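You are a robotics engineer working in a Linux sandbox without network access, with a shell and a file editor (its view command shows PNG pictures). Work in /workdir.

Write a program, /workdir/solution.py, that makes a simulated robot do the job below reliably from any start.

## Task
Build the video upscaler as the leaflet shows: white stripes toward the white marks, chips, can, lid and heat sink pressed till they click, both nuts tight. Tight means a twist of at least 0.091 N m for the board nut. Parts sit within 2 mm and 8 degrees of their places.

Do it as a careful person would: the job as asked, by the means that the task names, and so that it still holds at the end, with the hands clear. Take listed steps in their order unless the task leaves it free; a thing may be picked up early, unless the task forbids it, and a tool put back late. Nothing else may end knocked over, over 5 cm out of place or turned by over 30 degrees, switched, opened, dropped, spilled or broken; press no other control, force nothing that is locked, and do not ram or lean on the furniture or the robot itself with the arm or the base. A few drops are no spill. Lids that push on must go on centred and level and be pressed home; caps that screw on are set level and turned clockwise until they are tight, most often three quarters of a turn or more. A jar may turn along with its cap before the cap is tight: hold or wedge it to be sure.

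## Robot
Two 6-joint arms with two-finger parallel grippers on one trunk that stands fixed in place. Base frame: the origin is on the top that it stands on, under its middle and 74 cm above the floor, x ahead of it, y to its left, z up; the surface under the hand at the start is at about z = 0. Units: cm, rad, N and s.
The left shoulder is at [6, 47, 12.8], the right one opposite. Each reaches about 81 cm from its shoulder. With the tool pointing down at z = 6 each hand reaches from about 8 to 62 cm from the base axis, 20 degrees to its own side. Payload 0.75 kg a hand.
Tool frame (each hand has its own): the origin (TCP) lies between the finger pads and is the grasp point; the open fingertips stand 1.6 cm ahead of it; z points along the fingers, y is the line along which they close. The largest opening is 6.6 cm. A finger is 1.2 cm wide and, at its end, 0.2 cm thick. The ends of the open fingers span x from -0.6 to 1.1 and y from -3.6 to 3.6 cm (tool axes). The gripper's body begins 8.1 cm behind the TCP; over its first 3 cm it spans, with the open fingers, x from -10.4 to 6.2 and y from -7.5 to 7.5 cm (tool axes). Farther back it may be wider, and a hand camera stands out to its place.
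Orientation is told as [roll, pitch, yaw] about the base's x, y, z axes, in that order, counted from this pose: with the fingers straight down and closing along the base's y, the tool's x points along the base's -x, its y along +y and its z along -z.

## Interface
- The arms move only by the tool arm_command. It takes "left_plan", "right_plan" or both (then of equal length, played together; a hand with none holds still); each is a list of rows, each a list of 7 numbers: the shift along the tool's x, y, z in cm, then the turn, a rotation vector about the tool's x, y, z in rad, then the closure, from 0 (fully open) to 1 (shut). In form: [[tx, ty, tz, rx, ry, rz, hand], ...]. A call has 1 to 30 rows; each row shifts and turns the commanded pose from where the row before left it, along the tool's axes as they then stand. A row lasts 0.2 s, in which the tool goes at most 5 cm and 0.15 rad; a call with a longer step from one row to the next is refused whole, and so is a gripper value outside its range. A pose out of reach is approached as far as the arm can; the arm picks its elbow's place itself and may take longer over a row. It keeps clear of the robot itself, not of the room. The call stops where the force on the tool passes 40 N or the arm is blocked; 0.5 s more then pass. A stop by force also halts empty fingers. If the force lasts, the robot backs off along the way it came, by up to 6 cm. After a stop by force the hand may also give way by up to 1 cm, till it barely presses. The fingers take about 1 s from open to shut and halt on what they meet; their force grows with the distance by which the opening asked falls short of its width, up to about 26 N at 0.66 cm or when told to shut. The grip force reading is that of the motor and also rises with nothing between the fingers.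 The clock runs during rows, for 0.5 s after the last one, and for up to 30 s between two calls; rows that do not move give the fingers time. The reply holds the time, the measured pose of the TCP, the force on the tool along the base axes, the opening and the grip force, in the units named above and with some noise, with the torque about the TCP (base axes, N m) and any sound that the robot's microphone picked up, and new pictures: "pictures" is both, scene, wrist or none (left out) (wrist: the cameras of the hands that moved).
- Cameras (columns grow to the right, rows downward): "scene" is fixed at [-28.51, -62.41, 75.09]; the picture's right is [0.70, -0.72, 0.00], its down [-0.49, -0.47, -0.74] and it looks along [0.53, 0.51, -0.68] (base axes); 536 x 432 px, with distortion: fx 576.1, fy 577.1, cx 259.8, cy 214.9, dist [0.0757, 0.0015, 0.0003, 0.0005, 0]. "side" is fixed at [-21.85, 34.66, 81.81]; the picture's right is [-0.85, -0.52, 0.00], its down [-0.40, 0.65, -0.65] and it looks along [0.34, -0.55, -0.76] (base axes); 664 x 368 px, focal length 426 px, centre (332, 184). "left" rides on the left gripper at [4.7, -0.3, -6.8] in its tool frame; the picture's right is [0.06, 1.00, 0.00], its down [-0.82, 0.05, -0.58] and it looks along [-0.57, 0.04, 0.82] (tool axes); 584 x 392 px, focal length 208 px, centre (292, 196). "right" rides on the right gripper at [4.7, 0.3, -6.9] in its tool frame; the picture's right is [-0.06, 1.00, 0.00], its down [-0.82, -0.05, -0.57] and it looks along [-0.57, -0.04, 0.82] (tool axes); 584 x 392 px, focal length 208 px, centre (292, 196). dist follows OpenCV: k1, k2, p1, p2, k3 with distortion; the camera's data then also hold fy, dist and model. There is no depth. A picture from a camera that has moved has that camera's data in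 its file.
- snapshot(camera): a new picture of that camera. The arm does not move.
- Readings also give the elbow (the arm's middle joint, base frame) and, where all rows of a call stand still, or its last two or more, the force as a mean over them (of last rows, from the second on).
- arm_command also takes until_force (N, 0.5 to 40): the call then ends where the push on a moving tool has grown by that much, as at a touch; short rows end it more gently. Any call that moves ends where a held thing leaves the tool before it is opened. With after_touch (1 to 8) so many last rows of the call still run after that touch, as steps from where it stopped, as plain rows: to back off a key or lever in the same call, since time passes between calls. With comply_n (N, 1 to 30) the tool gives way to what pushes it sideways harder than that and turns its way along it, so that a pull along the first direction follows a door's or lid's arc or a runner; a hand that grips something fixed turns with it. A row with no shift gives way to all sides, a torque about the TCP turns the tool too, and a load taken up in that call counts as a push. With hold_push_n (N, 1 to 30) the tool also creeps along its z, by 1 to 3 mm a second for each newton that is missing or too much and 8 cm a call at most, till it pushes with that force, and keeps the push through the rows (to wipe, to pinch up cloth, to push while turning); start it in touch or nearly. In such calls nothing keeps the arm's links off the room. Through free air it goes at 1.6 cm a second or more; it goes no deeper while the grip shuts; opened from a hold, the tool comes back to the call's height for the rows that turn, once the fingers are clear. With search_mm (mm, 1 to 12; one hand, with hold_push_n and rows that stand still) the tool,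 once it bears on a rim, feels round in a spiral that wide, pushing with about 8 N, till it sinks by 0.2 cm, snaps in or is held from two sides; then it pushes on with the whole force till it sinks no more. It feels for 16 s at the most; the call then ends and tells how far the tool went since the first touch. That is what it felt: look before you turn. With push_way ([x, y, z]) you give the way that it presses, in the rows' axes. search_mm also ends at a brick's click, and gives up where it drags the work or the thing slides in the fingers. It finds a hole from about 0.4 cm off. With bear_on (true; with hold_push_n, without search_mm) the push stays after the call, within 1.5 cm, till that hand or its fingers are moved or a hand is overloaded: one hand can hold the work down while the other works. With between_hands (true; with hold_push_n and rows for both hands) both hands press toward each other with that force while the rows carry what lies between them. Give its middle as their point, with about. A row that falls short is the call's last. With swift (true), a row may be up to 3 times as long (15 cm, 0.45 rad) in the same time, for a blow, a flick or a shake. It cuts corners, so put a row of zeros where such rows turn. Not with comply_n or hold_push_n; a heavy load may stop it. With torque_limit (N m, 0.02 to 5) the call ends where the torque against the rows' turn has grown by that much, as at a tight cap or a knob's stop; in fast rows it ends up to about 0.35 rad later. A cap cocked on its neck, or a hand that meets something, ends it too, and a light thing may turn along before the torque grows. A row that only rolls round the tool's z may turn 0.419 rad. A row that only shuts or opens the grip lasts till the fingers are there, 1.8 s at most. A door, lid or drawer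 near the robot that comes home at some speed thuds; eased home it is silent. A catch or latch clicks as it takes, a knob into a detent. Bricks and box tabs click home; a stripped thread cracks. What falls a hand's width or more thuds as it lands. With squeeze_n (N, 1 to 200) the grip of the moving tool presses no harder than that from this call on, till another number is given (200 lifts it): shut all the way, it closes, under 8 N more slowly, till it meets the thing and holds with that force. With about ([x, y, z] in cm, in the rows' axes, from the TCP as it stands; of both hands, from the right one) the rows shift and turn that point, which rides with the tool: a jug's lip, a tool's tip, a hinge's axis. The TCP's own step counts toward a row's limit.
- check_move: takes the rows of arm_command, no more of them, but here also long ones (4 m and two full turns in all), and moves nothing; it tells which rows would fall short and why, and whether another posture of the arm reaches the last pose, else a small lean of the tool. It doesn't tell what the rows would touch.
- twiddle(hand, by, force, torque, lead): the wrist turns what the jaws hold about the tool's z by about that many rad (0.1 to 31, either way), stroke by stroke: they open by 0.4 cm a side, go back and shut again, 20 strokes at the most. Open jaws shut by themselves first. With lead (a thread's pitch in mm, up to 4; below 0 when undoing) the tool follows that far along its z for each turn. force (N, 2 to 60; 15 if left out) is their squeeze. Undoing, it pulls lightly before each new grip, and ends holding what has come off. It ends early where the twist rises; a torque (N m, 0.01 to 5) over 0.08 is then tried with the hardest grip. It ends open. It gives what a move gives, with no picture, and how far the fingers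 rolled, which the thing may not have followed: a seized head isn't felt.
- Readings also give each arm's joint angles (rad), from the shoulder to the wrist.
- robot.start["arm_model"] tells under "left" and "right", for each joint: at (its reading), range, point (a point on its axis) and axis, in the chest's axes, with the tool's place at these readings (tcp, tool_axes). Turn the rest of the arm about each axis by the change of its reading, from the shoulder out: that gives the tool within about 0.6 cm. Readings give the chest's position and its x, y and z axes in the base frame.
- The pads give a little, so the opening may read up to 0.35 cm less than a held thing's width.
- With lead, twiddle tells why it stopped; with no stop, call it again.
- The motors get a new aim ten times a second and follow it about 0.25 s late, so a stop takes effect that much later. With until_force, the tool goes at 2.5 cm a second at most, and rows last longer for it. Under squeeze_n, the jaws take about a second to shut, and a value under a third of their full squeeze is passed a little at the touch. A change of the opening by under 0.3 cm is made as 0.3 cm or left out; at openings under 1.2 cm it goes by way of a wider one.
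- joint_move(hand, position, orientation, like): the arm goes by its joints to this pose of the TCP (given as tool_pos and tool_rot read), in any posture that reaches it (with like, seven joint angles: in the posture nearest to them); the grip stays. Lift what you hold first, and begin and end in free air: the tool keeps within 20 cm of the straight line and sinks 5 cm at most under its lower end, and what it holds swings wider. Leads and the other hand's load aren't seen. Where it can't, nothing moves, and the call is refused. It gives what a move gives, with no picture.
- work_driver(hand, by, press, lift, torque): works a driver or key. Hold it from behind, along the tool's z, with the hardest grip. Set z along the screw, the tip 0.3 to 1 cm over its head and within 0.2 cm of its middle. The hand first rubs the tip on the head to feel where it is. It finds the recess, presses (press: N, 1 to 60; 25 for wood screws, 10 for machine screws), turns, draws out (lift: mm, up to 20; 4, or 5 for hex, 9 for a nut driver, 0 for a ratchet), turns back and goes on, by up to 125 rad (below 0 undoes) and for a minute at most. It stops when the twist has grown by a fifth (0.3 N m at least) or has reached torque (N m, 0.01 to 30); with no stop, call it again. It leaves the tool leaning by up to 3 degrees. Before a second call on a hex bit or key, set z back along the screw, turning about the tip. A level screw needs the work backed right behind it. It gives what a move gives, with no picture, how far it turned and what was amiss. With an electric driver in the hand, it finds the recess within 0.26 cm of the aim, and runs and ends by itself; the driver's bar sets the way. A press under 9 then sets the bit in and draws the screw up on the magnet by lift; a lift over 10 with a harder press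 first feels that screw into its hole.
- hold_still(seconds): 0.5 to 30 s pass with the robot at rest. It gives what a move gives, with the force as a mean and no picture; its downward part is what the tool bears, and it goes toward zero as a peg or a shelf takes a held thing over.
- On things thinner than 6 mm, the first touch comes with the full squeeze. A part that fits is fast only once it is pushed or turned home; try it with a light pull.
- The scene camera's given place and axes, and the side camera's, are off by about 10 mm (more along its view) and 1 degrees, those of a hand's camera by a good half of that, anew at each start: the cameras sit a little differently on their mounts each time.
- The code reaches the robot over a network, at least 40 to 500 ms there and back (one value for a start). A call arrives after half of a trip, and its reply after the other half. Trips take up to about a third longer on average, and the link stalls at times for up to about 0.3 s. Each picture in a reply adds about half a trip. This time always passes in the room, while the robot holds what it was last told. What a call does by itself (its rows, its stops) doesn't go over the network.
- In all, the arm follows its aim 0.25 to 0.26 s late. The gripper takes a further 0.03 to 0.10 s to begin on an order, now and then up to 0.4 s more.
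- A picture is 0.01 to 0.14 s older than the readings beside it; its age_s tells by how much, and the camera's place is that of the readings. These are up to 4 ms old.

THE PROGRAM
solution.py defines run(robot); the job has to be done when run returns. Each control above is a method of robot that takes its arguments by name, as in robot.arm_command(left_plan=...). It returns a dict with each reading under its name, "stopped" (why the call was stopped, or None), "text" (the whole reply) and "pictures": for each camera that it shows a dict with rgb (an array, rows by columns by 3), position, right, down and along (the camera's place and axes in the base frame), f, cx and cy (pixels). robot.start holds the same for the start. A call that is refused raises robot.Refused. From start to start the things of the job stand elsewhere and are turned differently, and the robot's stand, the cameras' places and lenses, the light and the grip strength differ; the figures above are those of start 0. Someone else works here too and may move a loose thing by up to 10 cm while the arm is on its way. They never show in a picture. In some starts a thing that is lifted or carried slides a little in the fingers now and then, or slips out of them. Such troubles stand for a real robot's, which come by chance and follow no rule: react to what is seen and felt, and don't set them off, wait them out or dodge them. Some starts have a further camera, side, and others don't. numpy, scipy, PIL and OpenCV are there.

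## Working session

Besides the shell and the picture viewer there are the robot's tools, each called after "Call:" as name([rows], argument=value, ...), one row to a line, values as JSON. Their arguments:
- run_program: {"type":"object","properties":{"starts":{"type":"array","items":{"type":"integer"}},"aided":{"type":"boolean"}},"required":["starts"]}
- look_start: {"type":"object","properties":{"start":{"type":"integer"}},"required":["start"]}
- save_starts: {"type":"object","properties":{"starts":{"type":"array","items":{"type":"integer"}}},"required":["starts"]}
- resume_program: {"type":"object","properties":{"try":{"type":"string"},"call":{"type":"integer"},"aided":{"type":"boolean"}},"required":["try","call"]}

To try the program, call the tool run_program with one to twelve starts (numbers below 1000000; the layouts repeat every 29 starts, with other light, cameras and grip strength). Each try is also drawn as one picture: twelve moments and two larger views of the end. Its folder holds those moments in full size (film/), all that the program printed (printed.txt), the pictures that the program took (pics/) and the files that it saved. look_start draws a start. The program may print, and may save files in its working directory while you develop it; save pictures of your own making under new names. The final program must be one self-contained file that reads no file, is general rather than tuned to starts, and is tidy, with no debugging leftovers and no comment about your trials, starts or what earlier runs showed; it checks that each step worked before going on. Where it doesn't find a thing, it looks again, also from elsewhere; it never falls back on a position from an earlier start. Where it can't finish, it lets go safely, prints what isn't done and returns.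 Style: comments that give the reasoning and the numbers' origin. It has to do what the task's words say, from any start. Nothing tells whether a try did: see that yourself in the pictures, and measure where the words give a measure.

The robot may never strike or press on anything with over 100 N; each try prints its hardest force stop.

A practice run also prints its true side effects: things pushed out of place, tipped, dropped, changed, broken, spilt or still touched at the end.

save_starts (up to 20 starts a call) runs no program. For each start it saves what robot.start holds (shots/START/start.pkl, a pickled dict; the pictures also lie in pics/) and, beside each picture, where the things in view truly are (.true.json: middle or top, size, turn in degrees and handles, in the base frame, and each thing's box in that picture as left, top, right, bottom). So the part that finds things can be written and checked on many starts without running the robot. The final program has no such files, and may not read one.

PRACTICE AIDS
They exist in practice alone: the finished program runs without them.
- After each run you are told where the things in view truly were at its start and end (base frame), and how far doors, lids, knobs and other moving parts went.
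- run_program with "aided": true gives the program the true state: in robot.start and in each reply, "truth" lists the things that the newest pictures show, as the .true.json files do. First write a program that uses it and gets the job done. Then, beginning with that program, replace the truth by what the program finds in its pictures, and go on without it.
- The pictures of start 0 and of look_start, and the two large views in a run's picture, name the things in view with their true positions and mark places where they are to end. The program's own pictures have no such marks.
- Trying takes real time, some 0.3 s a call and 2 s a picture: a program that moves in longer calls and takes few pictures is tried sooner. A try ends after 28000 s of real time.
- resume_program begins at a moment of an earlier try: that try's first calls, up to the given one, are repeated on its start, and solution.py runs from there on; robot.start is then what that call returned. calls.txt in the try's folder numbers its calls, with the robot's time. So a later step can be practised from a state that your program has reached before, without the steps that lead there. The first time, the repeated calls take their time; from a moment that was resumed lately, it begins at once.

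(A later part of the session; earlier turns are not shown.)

```bash
cd /workdir && cat mk.sh && wc -l src/*.py && cat src/a_geo.py src/c_arm.py
```

```text
# dev build: keeps the #DBG lines;  "sh mk.sh final" strips them
if [ "$1" = final ]; then cat src/[a-e]_*.py | grep -v '#DBG' > solution.py; else cat src/[a-e]_*.py "$@" > solution.py; fi
  118 src/a_geo.py
  214 src/b_see.py
  257 src/c_arm.py
  197 src/d_parts.py
  483 src/e_job.py
 1269 total
from dataclasses import dataclass, replace

import cv2
import numpy as np
from scipy.optimize import least_squares
from scipy.spatial.transform import Rotation
from scipy.special import expit

# ------------------------------------------------------------------------------------ geometry
# A pose is a 4 x 4 matrix; a twist is (shift in cm, rotation vector in rad).


def pose(place=(0, 0, 0), turn=(0, 0, 0)):
    m = np.eye(4)
    m[:3, :3] = cv2.Rodrigues(np.array(turn, float))[0]
    m[:3, 3] = place
    return m


def from_twist(v):
    return pose(v[:3], v[3:6])


def to_twist(m):
    return np.r_[m[:3, 3], Rotation.from_matrix(m[:3, :3]).as_rotvec()]


def inverse(m):
    out = np.eye(4)
    out[:3, :3] = m[:3, :3].T
    out[:3, 3] = -m[:3, :3].T @ m[:3, 3]
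    return out


def carry(m, points):
    return np.asarray(points, float) @ m[:3, :3].T + m[:3, 3]


def level(x, y, z, yaw=0.0):
    return pose((x, y, z), (0, 0, yaw))


def yaw_of(m):
    return np.arctan2(m[1, 0], m[0, 0])


def shifted(m, by):
    """The pose moved along the base axes."""
    return pose(by) @ m


def moved(m, twist):
    """The pose moved, and turned on the spot, by a twist along the base axes."""
    out = pose(turn=twist[3:]) @ m
    out[:3, 3] = m[:3, 3] + twist[:3]
    return out


def gap_between(target, now):
    """The twist, along the base axes, that takes one pose to another."""
    turn = Rotation.from_matrix(target[:3, :3] @ now[:3, :3].T).as_rotvec()
    return np.r_[target[:3, 3] - now[:3, 3], turn]


DOWN = pose(turn=(0, np.pi, 0))  # the tool's axes at roll = pitch = yaw = 0


def read_pose(reply, side):
    m = pose(reply[side + "_tool_pos"])
    m[:3, :3] = Rotation.from_euler("xyz", reply[side + "_tool_rot"]).as_matrix() @ DOWN[:3, :3]
    return m


class Chain:
    """Kinematics of one arm, from the robot's own model of it."""

    JOINTS = [0, 1, 3, 4, 5, 6]  # the third of the seven readings is a dummy

    def __init__(self, start, side):
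        model, chest = start["arm_model"][side], np.array(start["chest position"])
        self.at = np.array(model["at"])[self.JOINTS]
        self.limits = np.array(model["range"])[self.JOINTS]
        self.points = np.array(model["point"])[self.JOINTS] + chest
        axes = np.array(model["axis"])[self.JOINTS]
        self.axes = axes / np.linalg.norm(axes, axis=1, keepdims=True)
        self.tool = pose(model["tcp"] + chest)
        self.tool[:3, :3] = Rotation.from_matrix(np.transpose(model["tool_axes"])).as_matrix()

    def links(self, q):
        out = [np.eye(4)]
        for axis, point, angle in zip(self.axes, self.points, q - self.at):
            step = pose(turn=axis * angle)
            step[:3, 3] = point - step[:3, :3] @ point
            out.append(out[-1] @ step)
        return out

    def forward(self, q):
        return self.links(q)[-1] @ self.tool

    def jacobian(self, q):
        links = self.links(q)
        tcp = (links[-1] @ self.tool)[:3, 3]
        axes = np.array([m[:3, :3] @ a for m, a in zip(links, self.axes)])
        points = np.array([carry(m, p) for m, p in zip(links, self.points)])
        return np.r_[np.cross(axes, tcp - points).T, axes.T]

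    def solve(self, target, q):
        """The joint angles near q that give the pose, or None where it is out of reach."""
        q = np.array(q, float)
        for _ in range(40):
            step = np.linalg.solve(self.jacobian(q), gap_between(target, self.forward(q)))
            size = np.abs(step).max()
            if size < 1e-6:
                return q
            q += step * min(1.0, 0.3 / size)
        return None


# -------------------------------------------------------------------------------------- moving
OPENING = 6.6  # cm, the fingers wide open
TIP = 1.6  # cm from the TCP to the fingertips
MOUNT = from_twist([4.651, 0.264, -6.868, -0.468, -0.498, 1.576])  # the camera, as drawn
# How far each joint's aim must lead it, either way, before friction lets it follow (rad).
STICK = np.array([0.003, 0.017, 0.008, 0.005, 0.003, 0.002])
SAG = np.array([0.0, 0.020, 0.007, 0.0, 0.002, 0.0])  # how far its weight pulls each joint down
STIFF = np.array([150, 300, 330, 40, 120, 40])  # N m per rad
STEP = 0.13  # cm; the motors' aims ignore changes of less than a millimetre


LOG=[];TAG=[""] #DBG
class Trouble(Exception):
    """A step did not work; it may be tried again."""


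class Stuck(Trouble):
    """Trying again would not help, or would do harm."""


class Arm:
    """One arm. Poses given to it are true ones: it allows for the joints' offsets."""

    def __init__(self, robot, side):
        self.robot, self.side = robot, side
        self.chain = Chain(robot.start, side)
        self.offsets, self.mount = np.zeros(6), MOUNT
        self.closure = 0.0
        self.clicks = 0
        self.take(robot.start)
        self.aim = self.chain.forward(self.q)

    def take(self, reply):
        """Notes a reply's readings. The pose is told more finely than the joint angles."""
        self.reply = reply
        coarse = np.array(reply[self.side + "_joint angles"])[Chain.JOINTS]
        fine = self.chain.solve(read_pose(reply, self.side), coarse)
        self.q = coarse if fine is None else fine
        if reply.get('heard') or reply.get('stopped'): print('   EXTRA',reply['time_s'],reply.get('heard'),reply.get('stopped')) #DBG
        self.clicks += "snap" in str(reply.get("heard"))
        self.gap = reply[self.side + "_finger_gap"]
        self.force = np.array(reply.get(self.side + "_mean force", reply[self.side + "_ft_force"]))
        return reply

    @property
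    def tool(self):
        return self.chain.forward(self.q + self.offsets)

    @property
    def camera(self):
        return self.tool @ self.mount

    def joints_for(self, target, near=None):
        q = self.chain.solve(target, (self.q if near is None else near) + self.offsets)
        if q is None:
            raise Trouble("a pose is out of reach")
        return q - self.offsets

    def rows(self, *aims, pace=4.5):
        """Rows that lead from the present aim through others, at most `pace` cm and 0.14 rad each."""
        rows = []
        for start, aim in zip((self.aim, *aims), aims):
            turn = to_twist(inverse(start) @ aim)[3:]
            shift = aim[:3, 3] - start[:3, 3]
            n = int(max(np.linalg.norm(shift) / pace, np.linalg.norm(turn) / 0.14)) + 1
            axes = [(start @ pose(turn=turn * k / n))[:3, :3] for k in range(n)]
            rows += [[*(a.T @ shift / n), *(turn / n), self.closure] for a in axes]
        return rows

    def play(self, rows, **options):
        for k in range(0, len(rows), 30):
            plan = [[float(v) for v in row] for row in rows[k:k + 30]]
            self.take(self.robot.arm_command(**{self.side + "_plan": plan}, **options))
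            if self.reply["stopped"]:
                self.aim = self.chain.forward(self.q)
                return False
            for row in plan:
                self.aim = self.aim @ from_twist(row)
        return True

    def rest(self, rows=1):
        return [[0, 0, 0, 0, 0, 0, self.closure]] * rows

    def aim_at(self, q, way):
        """The aim that brings the joints to q against their weight and friction, moving this way."""
        reach = np.linalg.norm(self.chain.forward(q)[:2, 3] - self.chain.points[0, :2])
        grow = np.array([1, reach / 50, 1, 1, 1, 1])  # the shoulder's load grows with the reach
        return self.chain.forward(q + grow * (np.clip(way / 0.002, -1, 1) * STICK - SAG))

    def travel(self, *targets, pace=3.0):
        """Goes along straight lines, to within about 0.3 cm."""
        q, aims = self.q, []
        for start, target in zip((self.tool, *targets), targets):
            twist = gap_between(target, start)
            n = int(max(np.linalg.norm(twist[:3]) / pace, np.linalg.norm(twist[3:]) / 0.1)) + 1
            for k in range(1, n + 1):
                before, q = q, self.joints_for(moved(start, twist * k / n), q)
                if not aims:
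                    aims.append(self.aim_at(before, q - before))
                aims.append(self.aim_at(q, q - before))
        return self.play(self.rows(*aims))

    def reset_aim(self):
        """Names the aim outright, in free air. Rows only shift it, so it is unknown at the start
        and after a stop."""
        turn = Rotation.from_matrix(self.aim[:3, :3] @ DOWN[:3, :3]).as_euler("xyz")
        before=self.tool #DBG
        self.take(self.robot.joint_move(hand=self.side, position=self.aim[:3, 3].tolist(),
                                        orientation=turn.tolist(),
                                        like=np.insert(self.q, 2, 0).tolist()))
        print('  reset',gap_between(self.tool,before),self.reply['stopped']) #DBG

    def nudge(self, twist):
        return self.play(self.rows(moved(self.aim, twist), pace=0.5))

    def push(self, newtons):
        """Bears down that much harder, straight down: each joint is bent by its share."""
        jac = self.chain.jacobian(self.q)
        bend = -jac[2] / 100 * newtons / STIFF
        return self.play(self.rows(moved(self.aim, jac @ bend), pace=0.3) + self.rest(2))

    def descend(self, goal, end, touch):
        """Steps down over a pose to the height `end` above it, or till something bears the hand.

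        Joints that keep moving one way follow far more finely than joints that hunt, so the hand
        is steered while it sinks. A halt only counts below the height `touch`. Returns the height.
        """
        outward = np.r_[goal[:2, 3] - self.chain.points[0, :2], 0]
        outward /= np.linalg.norm(outward)
        lag, forces = 0.0, []
        s='' #DBG
        for step in range(60):
            error = gap_between(goal, self.tool)
            height = -error[2]
            s+=' (%d %d %d|%.0f)'%(round(100*np.cross(outward,error[:3])[2]),round(-100*outward@error[:3]),round(100*height),self.force[2]) #DBG
            if np.linalg.norm(error[:2]) > 1.5:
                raise Trouble("the hand is held off its way")
            forces.append(self.force[2])
            borne = self.force[2] - min(np.median(forces[:5]), 6)
            if height < end + 0.05 or lag > 0.9 or (lag > 0.4 and borne > 4) or borne > 12:
                break
            # The arm gives way outward as it sticks and slips, so that error is met more gently.
            error[:3] = 0.9 * error[:3] - 0.4 * outward * (outward @ error[:3])
            error[2] = -STEP
            error[3:] *= 0.8 if step < 4 else 0.0
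            if not self.nudge(error):
                break
            sunk = height - (self.tool[2, 3] - goal[2, 3])
            lag = max(0.0, lag + STEP - sunk) if height < touch else 0.0
        print('  down',step,s,np.round(gap_between(goal,self.tool)[3:]*1000)) #DBG
        return self.tool[2, 3] - goal[2, 3]

    def rise(self, by, pace=0.5):
        return self.travel(shifted(self.tool, (0, 0, by)), pace=pace)

    def roll(self, angle, step, **options):
        """Turns the hand clockwise about its own axis."""
        n = int(np.ceil(abs(angle) / step))
        return self.play([[0, 0, 0, 0, 0, angle / n, self.closure]] * n, **options)

    def twist(self):
        """The torque that holds the hand back from turning clockwise; the mean of six readings."""
        readings = []
        for _ in range(6):
            self.play(self.rest(1))
            readings.append(self.reply[self.side + "_moment"][2])
        return np.mean(readings)

    def grip(self, gap):
        self.closure = float(np.clip(1 - gap / OPENING, 0, 1))
        self.play(self.rest(1))

    def let_go(self, gap, rise):
        """Takes its weight off the work, opens and rises."""
        if self.force[2] > 6:
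            self.push(3 - self.force[2])
        self.grip(min(gap, OPENING))
        self.rise(rise)

    def look(self):
        self.play(self.rest(1), pictures="wrist")
        rgb = self.reply["pictures"][self.side]["rgb"]
        LOG.append(dict(tag=TAG[0], rgb=rgb, q=self.q, cam=self.camera, tool=self.tool, gap=self.gap, truth=self.reply.get("truth"), t=self.reply["time_s"], mount=self.mount)) #DBG
        return View(rgb, self.camera, behind_fingers(self, rgb.shape, 2))


def hand_at(x, y, z, yaw, lean=0.0):
    """The tool with its fingertips' middle at a point, leaning away from its camera's side."""
    return level(x, y, z, yaw) @ DOWN @ pose(turn=(0, -lean, 0)) @ pose((0, 0, -TIP))


def calibrate(arm, views, board):
    """Fits the joints' offsets, the camera's mount and the board's place to pads seen.

    Each view is (joint readings, pads, their pixels). Returns the board and the rms miss in px.
    """
    def unpack(x):
        return x[:6], MOUNT @ from_twist(x[6:12]), level(x[12], x[13], BOARD_TOP, x[14])

    def misses(x):
        offsets, mount, place = unpack(x)
        out = [project(inverse(arm.chain.forward(q + offsets) @ mount) @ place, PAD_POINTS[pads])
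               - pixels for q, pads, pixels in views]
        return np.r_[np.concatenate(out).ravel(), x[:12] / spread]

    spread = np.array([0.003] + [0.05] * 5 + [1.0] * 3 + [0.05] * 3)
    x = np.r_[arm.offsets, to_twist(inverse(MOUNT) @ arm.mount), board[:2, 3], yaw_of(board)]
    fit = least_squares(misses, x, x_scale="jac")
    arm.offsets, arm.mount, board = unpack(fit.x)
    return board, np.sqrt(np.mean(fit.fun[:-12] ** 2))


def finger_edges(gap):
    """The outline of both fingertips as the hand camera sees it, in the tool's frame."""
    sides = []
    for s in (-1, 1):
        y = s * (gap / 2 + 0.02)
        sides += [edge((-0.19, y, TIP), (-0.39, y, -2.0), (-1, 0, 0), trim=0.3),
                  edge((-0.19, y, TIP), (0.87, y, TIP), (0, -s, 1), 0.05, 0.15),
                  edge((0.87, y + s * 0.05, TIP), (1.38, y + s * 1.24, -1.0), (1, 0, 0), trim=0.3)]
    return np.concatenate(sides)


def behind_fingers(arm, shape, margin):
    """The pixels that the fingers cover: their tips' outline, drawn on to the picture's rim."""
    mask = np.zeros(shape[:2], np.uint8)
    for s in (-1, 1):
        y = s * arm.gap / 2
        far, near, out, back = project(inverse(arm.mount), [
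            (-0.19, y, TIP), (0.87, y, TIP), (1.38, y + s * 1.24, -1.0), (-0.39, y, -2.0)])
        bend = near + 1.5 * (out - near)
        corners = [far, near, bend, bend + (s * 300, -10), bend + (s * 300, 300),
                   far + 6 * (back - far)]
        cv2.fillPoly(mask, [np.round(corners).astype(np.int32)], 1)
    return cv2.dilate(mask, np.ones((2 * margin + 1,) * 2, np.uint8))


def square_fingers(arm, pictures):
    """Finds the last joint's offset, which only shows in how the fingers lie in the picture.

    The fingers are grey and the bench and board are not, so they stand out in the mean colour
    strength of some pictures. Returns the share of their outline that was found.
    """
    colour = np.mean([np.ptp(rgb, axis=2) for rgb in pictures], axis=0).astype(np.float32)
    edges, hand = finger_edges(arm.gap), np.eye(4)
    for reach in (14, 8, 4, 2):
        pixels, normals, fall = find_edges(-colour, inverse(arm.mount) @ hand, edges, reach)
        good = fall > 2
        hand, miss = fit_pose(arm.mount, hand, np.eye(4), [0.1, 0.1, 0.1, 0.001, 0.001, 0.1],
                              edges[good, 0], pixels[good], normals[good], reach / 4)
    roll = yaw_of(hand)
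    arm.offsets[5] += roll
    arm.mount = level(0, 0, 0, -roll) @ arm.mount
    print('fingers',to_twist(hand)) #DBG
    return np.sum(np.abs(miss) < 1) / len(edges)
```

```bash
cd /workdir && cat src/d_parts.py
```

```text
# --------------------------------------------------------------------------------------- parts
# A part's frame has its origin at the middle of its top, x away from the stripe, z up.


def prism(corners, top=0.0, foot=None):
    return np.array([(x, y, z) for z in {top, top if foot is None else foot} for x, y in corners])


def slab(half_x, half_y):
    return box(-half_x, half_x, -half_y, half_y)


def grey(rgb):
    return rgb.astype(np.float32).mean(axis=2, keepdims=True)


def colour(rgb):
    return rgb.astype(np.float32)


@dataclass
class Kind:
    """What is known of a kind of part; lengths in cm, measured in close pictures of it."""
    name: str
    width: float  # where the jaws take it
    tall: float  # from its foot to its top
    stand: float  # the foam under it in the tray
    depth: float  # how far below its top the fingertips go
    symmetry: int  # how often it looks the same in a full turn; 0 if it is round
    regions: list  # each is some convex bodies of one shade, the later covering the earlier
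    shades: list  # of the ground and the regions: one row for each way that light may fall
    patch: np.ndarray  # the body whose picture is searched for
    core: np.ndarray  # the body whose picture is fitted; it leaves out rims that may glint
    least: float  # the likeness from close by that other things stay under
    mark: float = 0  # how much lighter the last region is at least, or darker if below 0
    grounds: tuple = ()  # the shades of the ground where it does not lie in the tray
    channel: object = grey


def chip(name, half, text):
    top, patch = slab(half, 0.69), prism(slab(half + 0.2, 0.89), 0, -0.35)
    stripe = box(0.135 - half, 0.5 - half, -0.62, 0.62)
    regions = [[prism(top, 0, -0.35)], [prism(top)], [prism(box(*line)) for line in text],
               [prism(stripe)]]
    return Kind(name, 1.38, 0.65, 0.5, 0.3, 1, regions, [(130, 70, 40, 80, 210)], patch, patch,
                least=0.7, mark=35, grounds=(65,))


LONG_CHIP = chip("long scaler chip", 2.575, [(-1.45, 1.85, 0.08, 0.44), (-0.85, 1.25, -0.44, -0.08)])
FRAME_CHIP = chip("frame store chip", 1.575, [(-0.85, 1.25, 0.06, 0.33), (-0.6, 1.0, -0.33, -0.06)])
CAN = Kind("clock can", 1.27, 0.8, 0.5, 0.4, 1,
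           [[prism(slab(1.0, 0.6))], [prism(box(-0.93, -0.55, -0.48, 0.48))],
            [prism(box(-0.47, 0.83, -0.26, 0.26))],
            [prism(box(-0.38, -0.05, -0.11, 0.11)), prism(box(0.07, 0.74, -0.12, 0.12))]],
           [(125, metal, 205, 185, 110) for metal in (110, 150, 210)],
           prism(slab(1.2, 0.8)), prism(box(-0.8, 0.8, -0.45, 0.45)),
           least=0.55, mark=-25, grounds=(75,))
LID = Kind("shield lid", 3.0, 0.8, 0.0, 0.5, 2,
           [[prism(ring(x, y, 0.1, 8)) for x in (-1, 0, 1) for y in (-0.6, 0.6)]],
           [(130, 40)], prism(slab(1.45, 1.1)), prism(slab(1.45, 1.1)), least=0.5, mark=-15)
SINK = Kind("heat sink", 1.3, 2.2, 0.0, 1.0, 2,
            [[prism(slab(1.18, 0.67), 0, -2.2)], [prism(slab(1.18, 0.67))]],
            [(130, 35, 35)], prism(slab(1.4, 0.9)), prism(slab(1.4, 0.9), 0.1, -2.3),
            least=0.75, grounds=(75,))
OUTPUT = Kind("output board", 4.1, 1.5, 0.0, 0.9, 1,
              [[prism(box(-0.55, 0.55, y - 0.45, y + 0.45))] for y in (1.38, 0, -1.38)],
              [((40, 40, 40), (190, 35, 35), (200, 200, 200), (190, 150, 25))],
              prism(slab(0.75, 2.0)), prism(slab(0.75, 2.0)), least=0.7, channel=colour)
NUT = Kind("board nut", 1.5, 1.2, 0.0, 0.8, 0,
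           [[prism(ring(0, 0, 0.75, 24), 0, -1.2)], [prism(ring(0, 0, 0.74, 24))],
            [prism(ring(0, 0, 0.26, 12))]],
           [((140, 140, 140), (160, 120, 40), np.multiply((120, 90, 25), shine), (70, 55, 20))
            for shine in (1, 1.9)], prism(ring(0, 0, 0.95, 16)), prism(ring(0, 0, 0.95, 16)),
           least=0.68, grounds=((50, 115, 80), (30, 50, 125)), channel=colour)


@dataclass
class View:
    rgb: np.ndarray
    camera: np.ndarray
    hidden: np.ndarray  # the pixels that the fingers cover


def on_any_ground(kind):
    """The kind as it may look on the bench or the board too, at the price of more false finds."""
    more = [(ground, *shades[1:]) for ground in kind.grounds for shades in kind.shades]
    return replace(kind, shades=kind.shades + more)


def correlate(layers, patterns):
    return sum(cv2.matchTemplate(layer, pattern.astype(np.float32), cv2.TM_CCORR)
               for layer, pattern in zip(layers, patterns))


def search_part(kind, view, middle, half, yaws, step=0.1):
    """Matches drawings of the part with a top view of a level square, in each of some turns.

    Logarithms of the shades are compared, less a plane for the light; a likeness of 1 means the
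    same pattern at the same contrast. Returns the best places as (likeness, pose), in order.
    """
    n = int(np.linalg.norm(kind.patch[:, :2], axis=1).max() / step) + 2
    grid = bench_grid(middle, half + n * step, middle[2], step)
    pixels = project(inverse(view.camera), grid)
    unseen = (~inside(view.rgb, pixels) | (sample(view.hidden, pixels) > 0)).astype(np.float32)
    top = cv2.GaussianBlur(sample(kind.channel(view.rgb), pixels), (0, 0), 0.04 / step)
    layers = np.array(cv2.split(np.log((np.maximum(top, 0) + 20) / 100)))
    hull = cv2.convexHull(kind.patch[:, :2].astype(np.float32))[:, 0]
    shapes = [(body[body[:, 2] == 0, :2], k + 1) for k, bodies in enumerate(kind.regions)
              for body in bodies]
    scores = []
    for yaw in yaws:
        mask = draw([(hull, 1)], n * step, step, yaw)
        y, x = np.indices(mask.shape)
        light = np.linalg.qr(np.c_[mask.ravel(), (mask * x).ravel(), (mask * y).ravel()])[0]
        own = correlate([np.sum(layers ** 2, axis=0)], [mask])
        for plane in light.T:
            own -= correlate([layers.sum(axis=0)], [plane.reshape(mask.shape)]) ** 2 / len(layers)
        labels = draw(shapes, (n + 1 / 3) * step, step / 3, yaw).astype(int)
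        likeness = []
        for shades in kind.shades:
            drawing = cv2.GaussianBlur(np.array(shades, np.float32)[labels], (0, 0), 0.24 / step)
            drawing = np.log(np.array(cv2.split(drawing[1::3, 1::3])) + 20) * mask
            drawing -= (light @ (light.T @ drawing.mean(axis=0).ravel())).reshape(mask.shape)
            likeness.append(2 * correlate(layers, drawing) / (np.abs(own) + np.sum(drawing ** 2)))
        scores.append(np.max(likeness, axis=0) * (correlate([unseen], [mask]) < 0.1 * mask.sum()))
    best, turn = np.max(scores, axis=0), np.argmax(scores, axis=0)
    found = []
    for _ in range(4):
        j, i = np.unravel_index(best.argmax(), best.shape)
        found.append((best[j, i], level(*grid[j + n, i + n], yaws[turn[j, i]])))
        cv2.circle(best, (int(i), int(j)), int(1.3 / step), 0.0, -1)
    return found


def depth_in(body, to_camera, pixels):
    """How far each pixel lies inside the outline of a convex body, in px."""
    corners = project(to_camera, body)
    corners = corners[cv2.convexHull(corners.astype(np.float32), returnPoints=False)[:, 0]]
    along = np.roll(corners, -1, axis=0) - corners
    inward = along[:, ::-1] * [-1, 1] / (np.linalg.norm(along, axis=1, keepdims=True) + 1e-9)
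    return (pixels @ inward.T - np.sum(corners * inward, axis=1)).min(axis=1)


def shares(kind, to_camera, pixels, blur):
    """A column for each region's share of each pixel, and three for a sloping ground."""
    columns = [sum(expit(1.7 * depth_in(body, to_camera, pixels) / blur) for body in bodies)
               for bodies in kind.regions]
    return np.c_[np.transpose(columns), np.ones(len(pixels)), (pixels - pixels.mean(axis=0)) / 50]


def fit_part(kind, views, guess, spread, blurs=(1.6, 1.0, 1.0)):
    """The pose at which a part's regions, each of whatever shade suits it, explain the pictures.

    `spread` says how far each part of the twist may go. Returns the pose and how much lighter
    the last region is than what it covers.
    """
    spread = np.array(spread, float) * [1, 1, 1, 1, 1, kind.symmetry > 0]
    free, v = np.flatnonzero(spread), np.zeros(6)
    for blur in blurs:
        patches = []
        for view in views:
            to_camera = inverse(view.camera) @ guess
            corners = project(to_camera @ from_twist(v), kind.core)
            low = np.clip(corners.min(axis=0), 0, view.rgb.shape[1::-1]).astype(int)
            high = np.clip(corners.max(axis=0) + 1, 0, view.rgb.shape[1::-1]).astype(int)
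            pixels = np.mgrid[low[0]:high[0], low[1]:high[1]].reshape(2, -1).T
            keep = depth_in(kind.core, to_camera @ from_twist(v), pixels) > 0
            pixels = pixels[keep & (view.hidden[pixels[:, 1], pixels[:, 0]] == 0)]
            if len(pixels) < 50:
                return guess, 0.0
            # The camera's own blur is about 0.87 px.
            soft = cv2.GaussianBlur(kind.channel(view.rgb), (0, 0), np.sqrt(blur ** 2 - 0.75))
            values = soft[pixels[:, 1], pixels[:, 0]].reshape(len(pixels), -1)
            patches.append((to_camera, pixels, values, np.ones((len(pixels), 1))))
        for _ in range(3):
            normal, right = np.diag(1 / spread[free] ** 2), -v[free] / spread[free] ** 2
            for to_camera, pixels, values, weight in patches:
                columns = shares(kind, to_camera @ from_twist(v), pixels, blur)
                solver = np.linalg.pinv(columns * weight, 1e-4)
                shades = solver @ (values * weight)
                miss = values - columns @ shades
                noise = 1.5 * np.median(np.abs(miss)) + 0.5
                jac = []
                for d in np.eye(6)[free] * 1e-3:
                    change = shares(kind, to_camera @ from_twist(v + d), pixels, blur) - columns
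                    change = change @ shades * weight / 1e-3
                    jac.append((change - (columns * weight) @ (solver @ change)).ravel())
                jac = np.array(jac) / (4 * noise)  # neighbouring pixels are far from independent
                normal += jac @ jac.T
                right += jac @ (miss * weight).ravel() / (4 * noise)
                weight[:] = (1 + np.mean(miss ** 2, axis=1, keepdims=True) / (2.5 * noise) ** 2) ** -0.5
            v[free] += np.linalg.solve(normal, right)
    fit_part.dbg=[pixels, values, columns @ shades, shades, np.sqrt(np.diag(np.linalg.inv(normal)))] #DBG
    fit_part.ex=1 - np.mean(miss ** 2) / np.mean(values.var(axis=0) + 1) #DBG
    return guess @ from_twist(v), shades[len(kind.regions) - 1].mean()
```

```bash
cd /workdir && cat src/e_job.py
```

```text
# ----------------------------------------------------------------------------------------- job
@dataclass
class Step:
    """A part's place: its top's middle in the board's frame when it is home (cm)."""
    kind: Kind
    place: tuple
    rim: float  # how much higher it stands where it has missed its seat and rests on top
    entered: float  # below this height it has found its seat

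    @property
    def seat(self):
        return level(*self.place)


STEPS = [Step(LONG_CHIP, (-5.0, 4.0, 0.8), 0.44, 0.3),
         Step(FRAME_CHIP, (-6.2, 0.0, 0.8), 0.44, 0.3),
         Step(FRAME_CHIP, (-6.2, -4.0, 0.8), 0.44, 0.3),
         Step(CAN, (-0.4, -4.2, 1.0), 0.31, 0.2),
         Step(LID, (-0.2, -0.2, 0.8), 0.74, 0.4),
         Step(SINK, (1.4, 4.2, 2.6), 1.51, 0.5),
         Step(OUTPUT, (6.8, 0.0, 2.3), 0.73, 0.2),
         Step(NUT, (6.8, 4.4, 2.16), 0.61, 0.72),
         Step(NUT, (6.8, -4.4, 2.16), 0.61, 0.72)]
TRAY_FLOOR = 0.4  # cm above the bench
CLEAR = 4.7  # cm above the bench: what is carried this high passes over all parts
SPARE = 1.6  # cm by which the fingers open wider than a part
FLAT = [0.3, 0.3, 0, 0, 0, 0.1]  # a fit of place and turn alone
IN_HAND = [0.3, 0.05, 0, 0, 0, 0.003]  # between the fingers, it is free only along them
AHEAD = np.pi / 2  # the hand's yaw with its camera toward the right shoulder
STROKE = 2.4
TIGHT = 0.091
TRAY_SIGHTS = [(14, -7), (13, -15), (13, -22), (13, -29)]
WIDE_SIGHTS = [(22, -28), (4, -28), (22, -18), (6, -18), (19, -9), (17, 2), (17, 10)]


def over(part, height, back=0.0, off_axis=0.3):
    """The hand over a part, the middle of its fingertips (0.3 cm off its axis) at that height."""
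    return part @ hand_at(off_axis - back, 0, height, np.pi)


def cross_sights(views, poses):
    """Corrects the guessed height of a part to where two cameras' lines of sight meet."""
    rays = [p[:3, 3] - v.camera[:3, 3] for v, p in zip(views, poses)]
    first, second = (ray / ray[2] for ray in rays)
    apart = first - second
    return shifted(poses[1], second * (apart @ (poses[1] - poses[0])[:3, 3]) / (apart @ apart))


def handy(kind, part):
    """The same pose of a symmetric part, told so that the hand need turn least."""
    off = yaw_of(part) + AHEAD
    if not kind.symmetry:
        return part @ level(0, 0, 0, -off)
    period = 2 * np.pi / kind.symmetry
    return part @ level(0, 0, 0, -period * np.round(off / period))


def recognise(kind, view, guess, half):
    """The likeness and exact pose of a part close to a guess, its stripe at either end."""
    turns = np.arange(-0.25, 0.26, 0.05) if kind.symmetry else np.zeros(1)
    if kind.symmetry == 1:
        turns = np.r_[turns, turns + np.pi]
    likeness, part = search_part(kind, view, guess[:3, 3], half, yaw_of(guess) + turns, 0.05)[0]
    part, step = fit_part(kind, [view], part, FLAT)
    print(' recog %.2f %.0f %.2f'%(likeness,step,fit_part.ex),part[:3,3],round(np.degrees(yaw_of(part)),1)) #DBG
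    return likeness * (step * kind.mark >= kind.mark ** 2), part


class Builder:
    def __init__(self, robot):
        self.robot, self.arm = robot, Arm(robot, "right")
        self.board = None
        self.slid = np.zeros(3)  # how far the board has been slid
        self.done = []
        self.scans, self.ruled_out = [], []
        self.held = None  # the kind of part in the fingers
        self.taken = None  # the hand's pose where it first took the present part
        self.astray = False  # that part has been taken and not been laid back

    def go(self, target, clear=CLEAR):
        """Goes up, across and down, the fingertips at least `clear` above the bench between."""
        top = max(clear + TIP, target[2, 3])
        start, end = (shifted(p, (0, 0, max(0, top - p[2, 3]))) for p in (self.arm.tool, target))
        # The arm holds back near the trunk, so the way bends round it.
        radii = np.minimum([np.linalg.norm(p[:2, 3]) for p in (start, end)], 15)
        way, count = [], int(np.linalg.norm((end - start)[:2, 3]) / 2.5) + 2
        for share in np.linspace(0, 1, count):
            point = moved(start, gap_between(end, start) * share)
            least = np.interp(share, (0, 1), radii)
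            point[:2, 3] *= max(1, least / np.linalg.norm(point[:2, 3]))
            way.append(point)
        if not self.arm.travel(*way, target):
            raise Trouble(self.arm.reply["stopped"])
        if np.linalg.norm(gap_between(target, self.arm.tool)[:3])>.8: print('  SHORT',target[:3,3],gap_between(target, self.arm.tool)) #DBG
        if np.linalg.norm(gap_between(target, self.arm.tool)[:3]) > 2.5:
            raise Trouble("the hand does not get where it should")

    # ---- the board

    def make_room(self):
        """Takes the left hand away where it starts over the work, and the right one there."""
        left = Arm(self.robot, "left")
        if left.tool[1, 3] < 30:
            left.play(left.rows(left.chain.forward(left.q + [0, -0.3, 0.2, 0, 0, 0])))
            left.travel(hand_at(26, 42, 26, 0))
        self.go(hand_at(18, -25, 18, AHEAD))
        self.arm.reset_aim()

    def find_board(self):
        for x, y in ((17, 1), (17, 7), (17, -6), (21, 3), (14, 10), (15, -12), (17, 15)):
            self.go(hand_at(x, y, 13, AHEAD))
            view = self.arm.look()
            board, pads, pixels = search_board(view.rgb, view.camera, (x, y), 12)
            print('find_board',len(pads),to_twist(board)) #DBG
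            if len(pads) >= 14:
                self.board = level(*board[:2, 3], BOARD_TOP, yaw_of(board))
                return view, board, pads, pixels
        raise Trouble("the board is not to be seen")

    def survey(self):
        """Finds the board and, with its pads as marks, how the arm and its camera really stand."""
        arm = self.arm
        arm.offsets, arm.mount, arm.closure = np.zeros(6), MOUNT, 0.0
        view, board, pads, pixels = self.find_board()
        sights, pictures = [(arm.q, pads, pixels)], [view.rgb]
        x, y = max(board[0, 3], 16), min(board[1, 3], 4)
        for dx, dy, z, yaw, lean in ((0, 0, 7, 0, 0), (-2, -4, 6, 0.5, 0.25),
                                     (4, -4, 7, -0.5, -0.25), (4, -8, 12, 0, 0.35),
                                     (-2, -9, 6, -0.3, 0), (3, -1, 9, 0.7, -0.3)):
            arm.travel(hand_at(x + dx, y + dy, z, AHEAD + yaw, lean))
            view = arm.look()
            pictures.append(view.rgb)
            _, pads, pixels = fit_board(view.rgb, view.camera, board, [1, 1, 1, 0.05, 0.05, 0.05])
            if len(pads) < 20:
                _, pads, pixels = search_board(view.rgb, view.camera, board[:2, 3], 3)
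            if len(pads) >= 14:
                sights.append((arm.q, pads, pixels))
            board, miss = calibrate(arm, sights, board)
        found = square_fingers(arm, pictures)
        print('survey',len(sights),round(miss,2),round(found,2),arm.offsets,to_twist(inverse(MOUNT)@arm.mount),to_twist(board)) #DBG
        if len(sights) < 5 or miss > 0.5 or found < 0.3:
            raise Trouble("the pictures of the board do not agree")
        self.board = board

    def approach(self, where, clear=CLEAR):
        """Goes to a pose in the board's frame and measures the board from there.

        What the readings are off by in this posture then cancels. Returns the view.
        """
        for _ in range(3):
            flat = level(*self.board[:2, 3], BOARD_TOP, yaw_of(self.board))
            target = flat @ where
            far = np.linalg.norm(target[:2, 3] - self.arm.tool[:2, 3]) > 1
            self.go(target, clear if far else 0)
            view = self.arm.look()
            spread = [0.5, 0.5, 0.05, 0.003, 0.003, 0.05]
            board, pads, _ = fit_board(view.rgb, view.camera, flat, spread)
            print('  board',len(pads),to_twist(inverse(flat)@board)) #DBG
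            if len(pads) >= 7:
                self.board = board
                return view
            self.find_board()
            if np.linalg.norm((self.board - flat)[:2, 3]) > 2 and self.cramped(np.zeros(3)) > 2.2:
                raise Trouble("the board has been moved out of easy reach")
        raise Trouble("the board is not to be seen from close by")

    def scan(self, places):
        self.scans, self.ruled_out = [], []
        self.arm.closure = 0.0
        for x, y in places:
            self.go(hand_at(x, y, 13, AHEAD))
            self.scans.append(self.arm.look())

    def cramped(self, shifts):
        """By how many cm the seats left would be out of easy reach, were the board shifted."""
        seats = carry(self.board, [step.place for step in STEPS[len(self.done):]])
        seats = (seats + shifts[..., None, :])[..., :2]
        # Beyond 55 cm from the shoulder the elbow is nearly straight; the gripper needs 9 cm
        # from the trunk's axis, and 3.5 more allow for the joints' offsets.
        far = np.linalg.norm(seats - self.arm.chain.points[0, :2], axis=-1).max(axis=-1) - 55
        near = 12.5 - np.linalg.norm(seats, axis=-1).min(axis=-1)
        return np.maximum(far, 0) + np.maximum(near, 0)

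    def covered(self, shifts):
        """How many square cm of other things the board would run into, were it shifted."""
        middle, yaw, step = self.board[:2, 3], yaw_of(self.board), 0.5
        grid = bench_grid(middle, 24, 0, step)
        free = draw([(slab(10.6, 7.6), 1)], 24, step, yaw) > 0
        for view in self.scans:
            pixels = project(inverse(view.camera), grid)
            r, g, b = cv2.split(sample(colour(view.rgb), pixels))
            free |= inside(view.rgb, pixels) & (g - np.maximum(r, b) > 0.05 * (g + 20))
        cells = correlate([np.float32(~free)], [draw([(slab(10.5, 7.5), 1)], 14, step, yaw)])
        i, j = (np.clip(np.round(shifts[..., k] / step).astype(int), -20, 20) + 20 for k in (0, 1))
        return cells[j, i] * step ** 2

    def bring_board_near(self):
        """Where seats are out of easy reach, slides the board as little as will do."""
        shifts = bench_grid((0, 0), 10, 0, 0.5).reshape(-1, 3)
        for _ in range(2):
            if self.cramped(np.zeros(3)) < (2.2 if self.slid.any() else 1.2):
                return
            self.scan([TRAY_SIGHTS[0], TRAY_SIGHTS[1], (17, 2)])
            cost = (self.cramped(shifts) + 0.1 * np.linalg.norm(shifts, axis=1)
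                    + 0.2 * self.covered(shifts))
            shift = shifts[cost.argmin()]
            print('cramped',self.cramped(np.zeros(3)),self.cramped(shift),self.covered(shift),shift) #DBG
            self.scans = []
            if np.linalg.norm(shift) < 1:
                return
            self.slide_board(shift)

    def slide_board(self, shift):
        """Slides the board by the header, or by the jack block once that stands over it."""
        arm = self.arm
        width, top = (OUTPUT.width, 2.3) if len(self.done) > 6 else (2.6, 0.8)
        arm.closure = 1 - (width + SPARE) / OPENING
        self.approach(over(level(6.8, 0, top), 2.0))
        before, grasp = self.board, over(self.board @ level(6.8, 0, top), -0.45)
        arm.travel(shifted(grasp, (0, 0, 1.5)), pace=1)
        arm.descend(grasp, 0, 0.6)
        arm.grip(0)
        print('slide gap',arm.gap) #DBG
        if abs(arm.gap - width) < 0.4:
            goal = shifted(arm.tool, shift)
            arm.travel(goal, pace=0.4)
            for _ in range(2):  # the board's friction holds the soft arm back
                print('  slide lag',gap_between(goal, arm.tool)[:3],arm.force) #DBG
                arm.nudge(np.clip(gap_between(goal, arm.tool), -0.8, 0.8) * [1, 1, 0, 0, 0, 0])
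        arm.let_go(width + SPARE, 2)
        self.find_board()
        self.slid[:2] += (self.board - before)[:2, 3]

    # ---- the parts

    def on_board(self, part):
        return np.all(np.abs((inverse(self.board) @ part)[:2, 3]) < (10.0, 7.0))

    def candidates(self, kind, anywhere):
        """Where the scans show something like the part, the likeliest first."""
        turns = np.arange(0, 2 * np.pi / kind.symmetry, 0.15) if kind.symmetry else [0.0]
        found = []
        for view in self.scans:
            middle = (*view.camera[:2, 3] + (0, 4), TRAY_FLOOR + kind.stand + kind.tall)
            found += [(likeness, part) for likeness, part in search_part(kind, view, middle, 16, turns)
                      if likeness > 0.5 and not self.on_board(part)]
            if anywhere and np.linalg.norm(view.camera[:2, 3] - self.board[:2, 3]) < 15:
                middle = (*self.board[:2, 3], BOARD_TOP + 0.4 + kind.tall)
                found += [(likeness, part)
                          for likeness, part in search_part(kind, view, middle, 11, turns)
                          if likeness > 0.5 and self.on_board(part)]
        # Farther out stands the leaflet, whose drawings look like the parts; nearer, the trunk.
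        found = [(likeness, part) for likeness, part in sorted(found, key=lambda f: -f[0])
                 if part[0, 3] < 26 and np.linalg.norm(part[:2, 3]) > 9]
        print(' cand',kind.name,' | '.join('%.2f %s %d'%(s,P[:2,3].round(1),np.degrees(yaw_of(P))) for s,P in found[:5])) #DBG
        return [part for _, part in found]

    def measure(self, kind, part):
        """Looks closely from two places. Returns the part's pose, or None if it is not there."""
        views, poses = [], []
        self.arm.closure = 1 - (kind.width + SPARE) / OPENING
        for back, height in ((3.5, 3.6), (0.0, 2.0)):
            self.go(over(part, height, back), min(CLEAR, part[2, 3] + height))
            views.append(self.arm.look())
            likeness, part = recognise(kind, views[-1], part, 1.8)
            if likeness < kind.least - 0.15:
                return None
            poses.append(part)
        likeness, part = recognise(kind, views[-1], cross_sights(views, poses), 0.3)
        # What it lies on tells a low part from a tall one of like outline.
        low, high = (BOARD_TOP, 3.7) if self.on_board(part) else (0, TRAY_FLOOR + kind.stand)
        fits = likeness > kind.least and low - 0.35 < part[2, 3] - kind.tall < high + 0.4
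        return part if fits else None

    def find(self, kind):
        """Goes by the last scan, then scans the tray anew, then all the bench within reach."""
        fitted = [carry(self.board, step.place)[:2] for step in self.done]
        near = TRAY_SIGHTS + [(17, 2)] * self.astray
        for places, tries in (([], 1), (near, 4), (WIDE_SIGHTS, 6)):
            if places:
                self.scan(places)
            anywhere = self.astray or places is WIDE_SIGHTS
            looks = on_any_ground(kind) if anywhere else kind
            for part in self.candidates(looks, anywhere):
                if tries and all(np.linalg.norm(part[:2, 3] - p) > 1.5 for p in self.ruled_out + fitted):
                    tries -= 1
                    self.ruled_out.append(part[:2, 3])
                    part = self.measure(looks, handy(kind, part))
                    if part is not None:
                        return part
        raise Trouble("the %s is not to be seen" % kind.name)

    def check_grip(self, kind):
        """The pads give, so the opening reads up to 0.35 cm short."""
        if not -0.35 < self.arm.gap - kind.width < 0.25:
            self.held = None
            raise Trouble("the %s is not in the fingers" % kind.name)

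    def pick(self, kind, part):
        """Takes a part and lifts it. Returns its pose in the tool's frame."""
        arm = self.arm
        grasp = over(part, -kind.depth, off_axis=0.3 if kind.symmetry else 0.0)
        arm.travel(shifted(grasp, (0, 0, 1.4)), pace=1)
        if arm.descend(grasp, 0, kind.depth + 0.15) > kind.depth / 2:
            raise Trouble("the fingers do not get round the %s" % kind.name)
        arm.grip(0)
        self.check_grip(kind)
        before=part #DBG
        view = arm.look()
        # The fingers have centred and squared it; the picture tells the rest.
        middle = inverse(part) @ arm.tool @ inverse(over(np.eye(4), 0))
        part, _ = fit_part(kind, [view], part @ level(0, middle[1, 3], 0, yaw_of(middle)), IN_HAND)
        explained=fit_part.ex #DBG
        grip = inverse(arm.tool) @ part
        print(' pick z %.2f'%part[2,3],'closing',to_twist(inverse(before)@part)[[0,1,5]],'held',to_twist(inverse(before)@grasp@grip),round(explained,2),arm.gap) #DBG
        self.held, self.astray = kind, True
        if self.taken is None:
            self.taken = arm.tool
        arm.rise(1)
        return grip

    def put_down(self):
        """Lays what the fingers still hold back where it came from, and gets clear."""
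        arm, kind = self.arm, self.held
        if kind and arm.gap > kind.width - 0.35:
            self.go(shifted(self.taken, (0, 0, 2)), CLEAR + kind.tall)
            arm.descend(self.taken, -0.8, 1.0)
            self.astray = False
        self.held = None
        arm.let_go(arm.gap + SPARE, 3)
        self.go(level(*arm.tool[:2, 3], 0) @ hand_at(0, 0, 10, AHEAD))
        arm.reset_aim()
        self.scans = []

    def insert(self, step, grip):
        """Carries a part to its seat and lowers it till it has entered."""
        arm, kind = self.arm, step.kind
        for dx, dy in ((0, 0), (0, 0), (0, 0.06), (0, -0.06), (0.08, 0), (-0.08, 0)):
            hover = step.seat @ level(0, 0, step.rim + 1.5) @ inverse(grip)
            view = self.approach(hover, CLEAR + kind.tall - kind.depth)
            self.check_grip(kind)
            now, _ = fit_part(kind, [view], arm.tool @ grip, IN_HAND)
            explained=fit_part.ex #DBG
            slip = to_twist(inverse(arm.tool @ grip) @ now)
            print('  in hand',slip[[0,1,5]],round(explained,2),arm.gap) #DBG
            if np.linalg.norm(slip[:2]) > 0.08:
                raise Trouble("the %s has slid in the fingers" % kind.name)
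            goal = self.board @ step.seat @ level(dx, dy, 0) @ inverse(grip)
            height = arm.descend(goal, -0.1, step.rim + 0.15)
            self.check_grip(kind)
            if height < step.entered:
                self.held = None
                return
            arm.rise(0.8)
        raise Trouble("the %s does not enter its seat" % kind.name)

    def feel(self, step):
        """Rests the shut fingertips on a part. Returns how far above home its top is."""
        arm = self.arm
        self.approach(over(step.seat, 2.0))
        arm.grip(0)
        home = over(self.board @ step.seat, 0)
        arm.travel(shifted(home, (0, 0, 1.5)), pace=0.5)
        return arm.descend(home, -0.35, step.entered + 0.3)

    def press(self, step):
        """Presses a part home with the shut fingertips, till it clicks."""
        arm, clicks = self.arm, self.arm.clicks
        height = self.feel(step)
        if not -0.25 < height < step.entered + 0.03:
            raise Trouble("the %s is not in its seat" % step.kind.name)
        s='' #DBG
        for _ in range(14):
            if arm.clicks > clicks or arm.force[2] > 33 or not arm.push(3):
                break
            s+=' (%d %d %d|%.0f)'%(*np.round(-gap_between(over(self.board@step.seat,0),arm.tool)[:3]*100),arm.force[2]) #DBG
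        height = arm.tool[2, 3] - over(self.board @ step.seat, 0)[2, 3]
        print('  press',s[-100:],round(height,2),arm.force,arm.clicks-clicks) #DBG
        arm.let_go(0, 2.5)
        # A click may go unheard; a part that lies level with its seat under 33 N is home too.
        if arm.clicks == clicks and height > 0.1:
            raise Trouble("the %s does not click" % step.kind.name)

    def turn_nut(self):
        """Screws the held nut down stroke by stroke. Returns the greatest twist that it took."""
        arm = self.arm
        arm.roll(STROKE / 2, 0.2)
        idle = arm.twist()
        arm.push(-3)
        best, firm = 0.0, 0
        for stroke in range(26):
            arm.grip(2.3)
            arm.roll(-STROKE, 0.4)
            arm.grip(0)
            self.check_grip(NUT)
            end = arm.q[5] + STROKE
            if arm.roll(STROKE, 0.2, torque_limit=0.06):
                continue
            while arm.q[5] < end - 0.1 and best < 1.55 * TIGHT:
                arm.roll(0.12, 0.12)
                twist = arm.twist() - idle
                best, firm = max(best, twist), firm + (twist > 1.15 * TIGHT)
                print('  creep',stroke,round(end-arm.q[5],2),round(twist,3),round(idle,3)) #DBG
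            if best >= 1.55 * TIGHT or firm >= 8:
                break
            arm.roll(end - arm.q[5], 0.2)
        print('  nut',stroke,arm.tool[:3,3]) #DBG
        return best

    def tighten(self, step):
        arm = self.arm
        twist = self.turn_nut()
        arm.grip(2.5)
        arm.rise(3.5)
        arm.reset_aim()
        height = self.feel(step)
        print('  nut height',round(height,2),round(twist,3)) #DBG
        arm.let_go(0, 2.5)
        if twist < 0.05 and abs(height) > 0.3:
            raise Trouble("the nut has not caught the thread")
        if twist < 1.15 * TIGHT or abs(height) > 0.3:
            raise Stuck("the nut stops %.1f cm short, at a twist of %.2f N m" % (height, twist))

    def fit(self, step):
        arm, kind = self.arm, step.kind
        self.bring_board_near()
        grip = self.pick(kind, self.find(kind))
        clicks = arm.clicks
        self.insert(step, grip)
        if kind is NUT:
            self.tighten(step)
            return
        arm.let_go(kind.width + SPARE, kind.depth + 1.8)
        if kind is not OUTPUT and arm.clicks == clicks:
            self.press(step)

    def persist(self, action, tries):
        """Runs an action till it works; in between, it lays down what it holds."""
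        for attempt in range(tries):
            try:
                if attempt:
                    self.put_down()
                return action()
            except Stuck:
                raise
            except (Trouble, self.robot.Refused) as trouble:
                print("Trouble:", trouble)
                self.arm.look();print('  TRUTH',self.arm.reply['time_s'],[(u['name'][:6],u['centre'],u['yaw'],u['tilt']) for u in self.arm.reply.get('truth',[]) if u['name']==TAG[0] or 'upsc' in u['name']]) #DBG
        raise Stuck("%d tries have failed" % tries)

    def build(self):
        self.make_room()
        TAG[0]='survey' #DBG
        self.persist(self.survey, 3)
        for step in STEPS:
            TAG[0]=step.kind.name;print('==',step.kind.name,self.arm.reply['time_s']) #DBG
            self.taken, self.astray = None, False
            self.persist(lambda: self.fit(step), 6)
            self.done.append(step)
        TAG[0]='end' #DBG
        if np.linalg.norm(self.slid) > 3:
            self.persist(lambda: self.slide_board(-self.slid), 3)
        self.go(hand_at(17, -3, 14, AHEAD));self.arm.grip(OPENING);self.arm.look() #DBG

    def withdraw(self):
        if self.held or self.arm.tool[2, 3] < CLEAR + TIP:
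            self.put_down()
        self.go(hand_at(18, -25, 18, AHEAD))


def run(robot):
    np.set_printoptions(precision=3,suppress=True,linewidth=200) #DBG
    builder = Builder(robot)
    for action in (builder.build, builder.withdraw):
        try:
            action()
        except (Trouble, robot.Refused) as trouble:
            print("Stopped:", trouble)
        except Exception: import traceback;print(traceback.format_exc()) #DBG
    left = [step.kind.name for step in STEPS[len(builder.done):]]
    print("Not done: " + ", ".join(left) if left else "All parts are fitted.")
    import pickle;pickle.dump((LOG,builder.board,None,builder.arm.offsets,builder.arm.mount),open('log.pkl','wb')) #DBG
    print('END',builder.arm.reply['time_s']) #DBG
```

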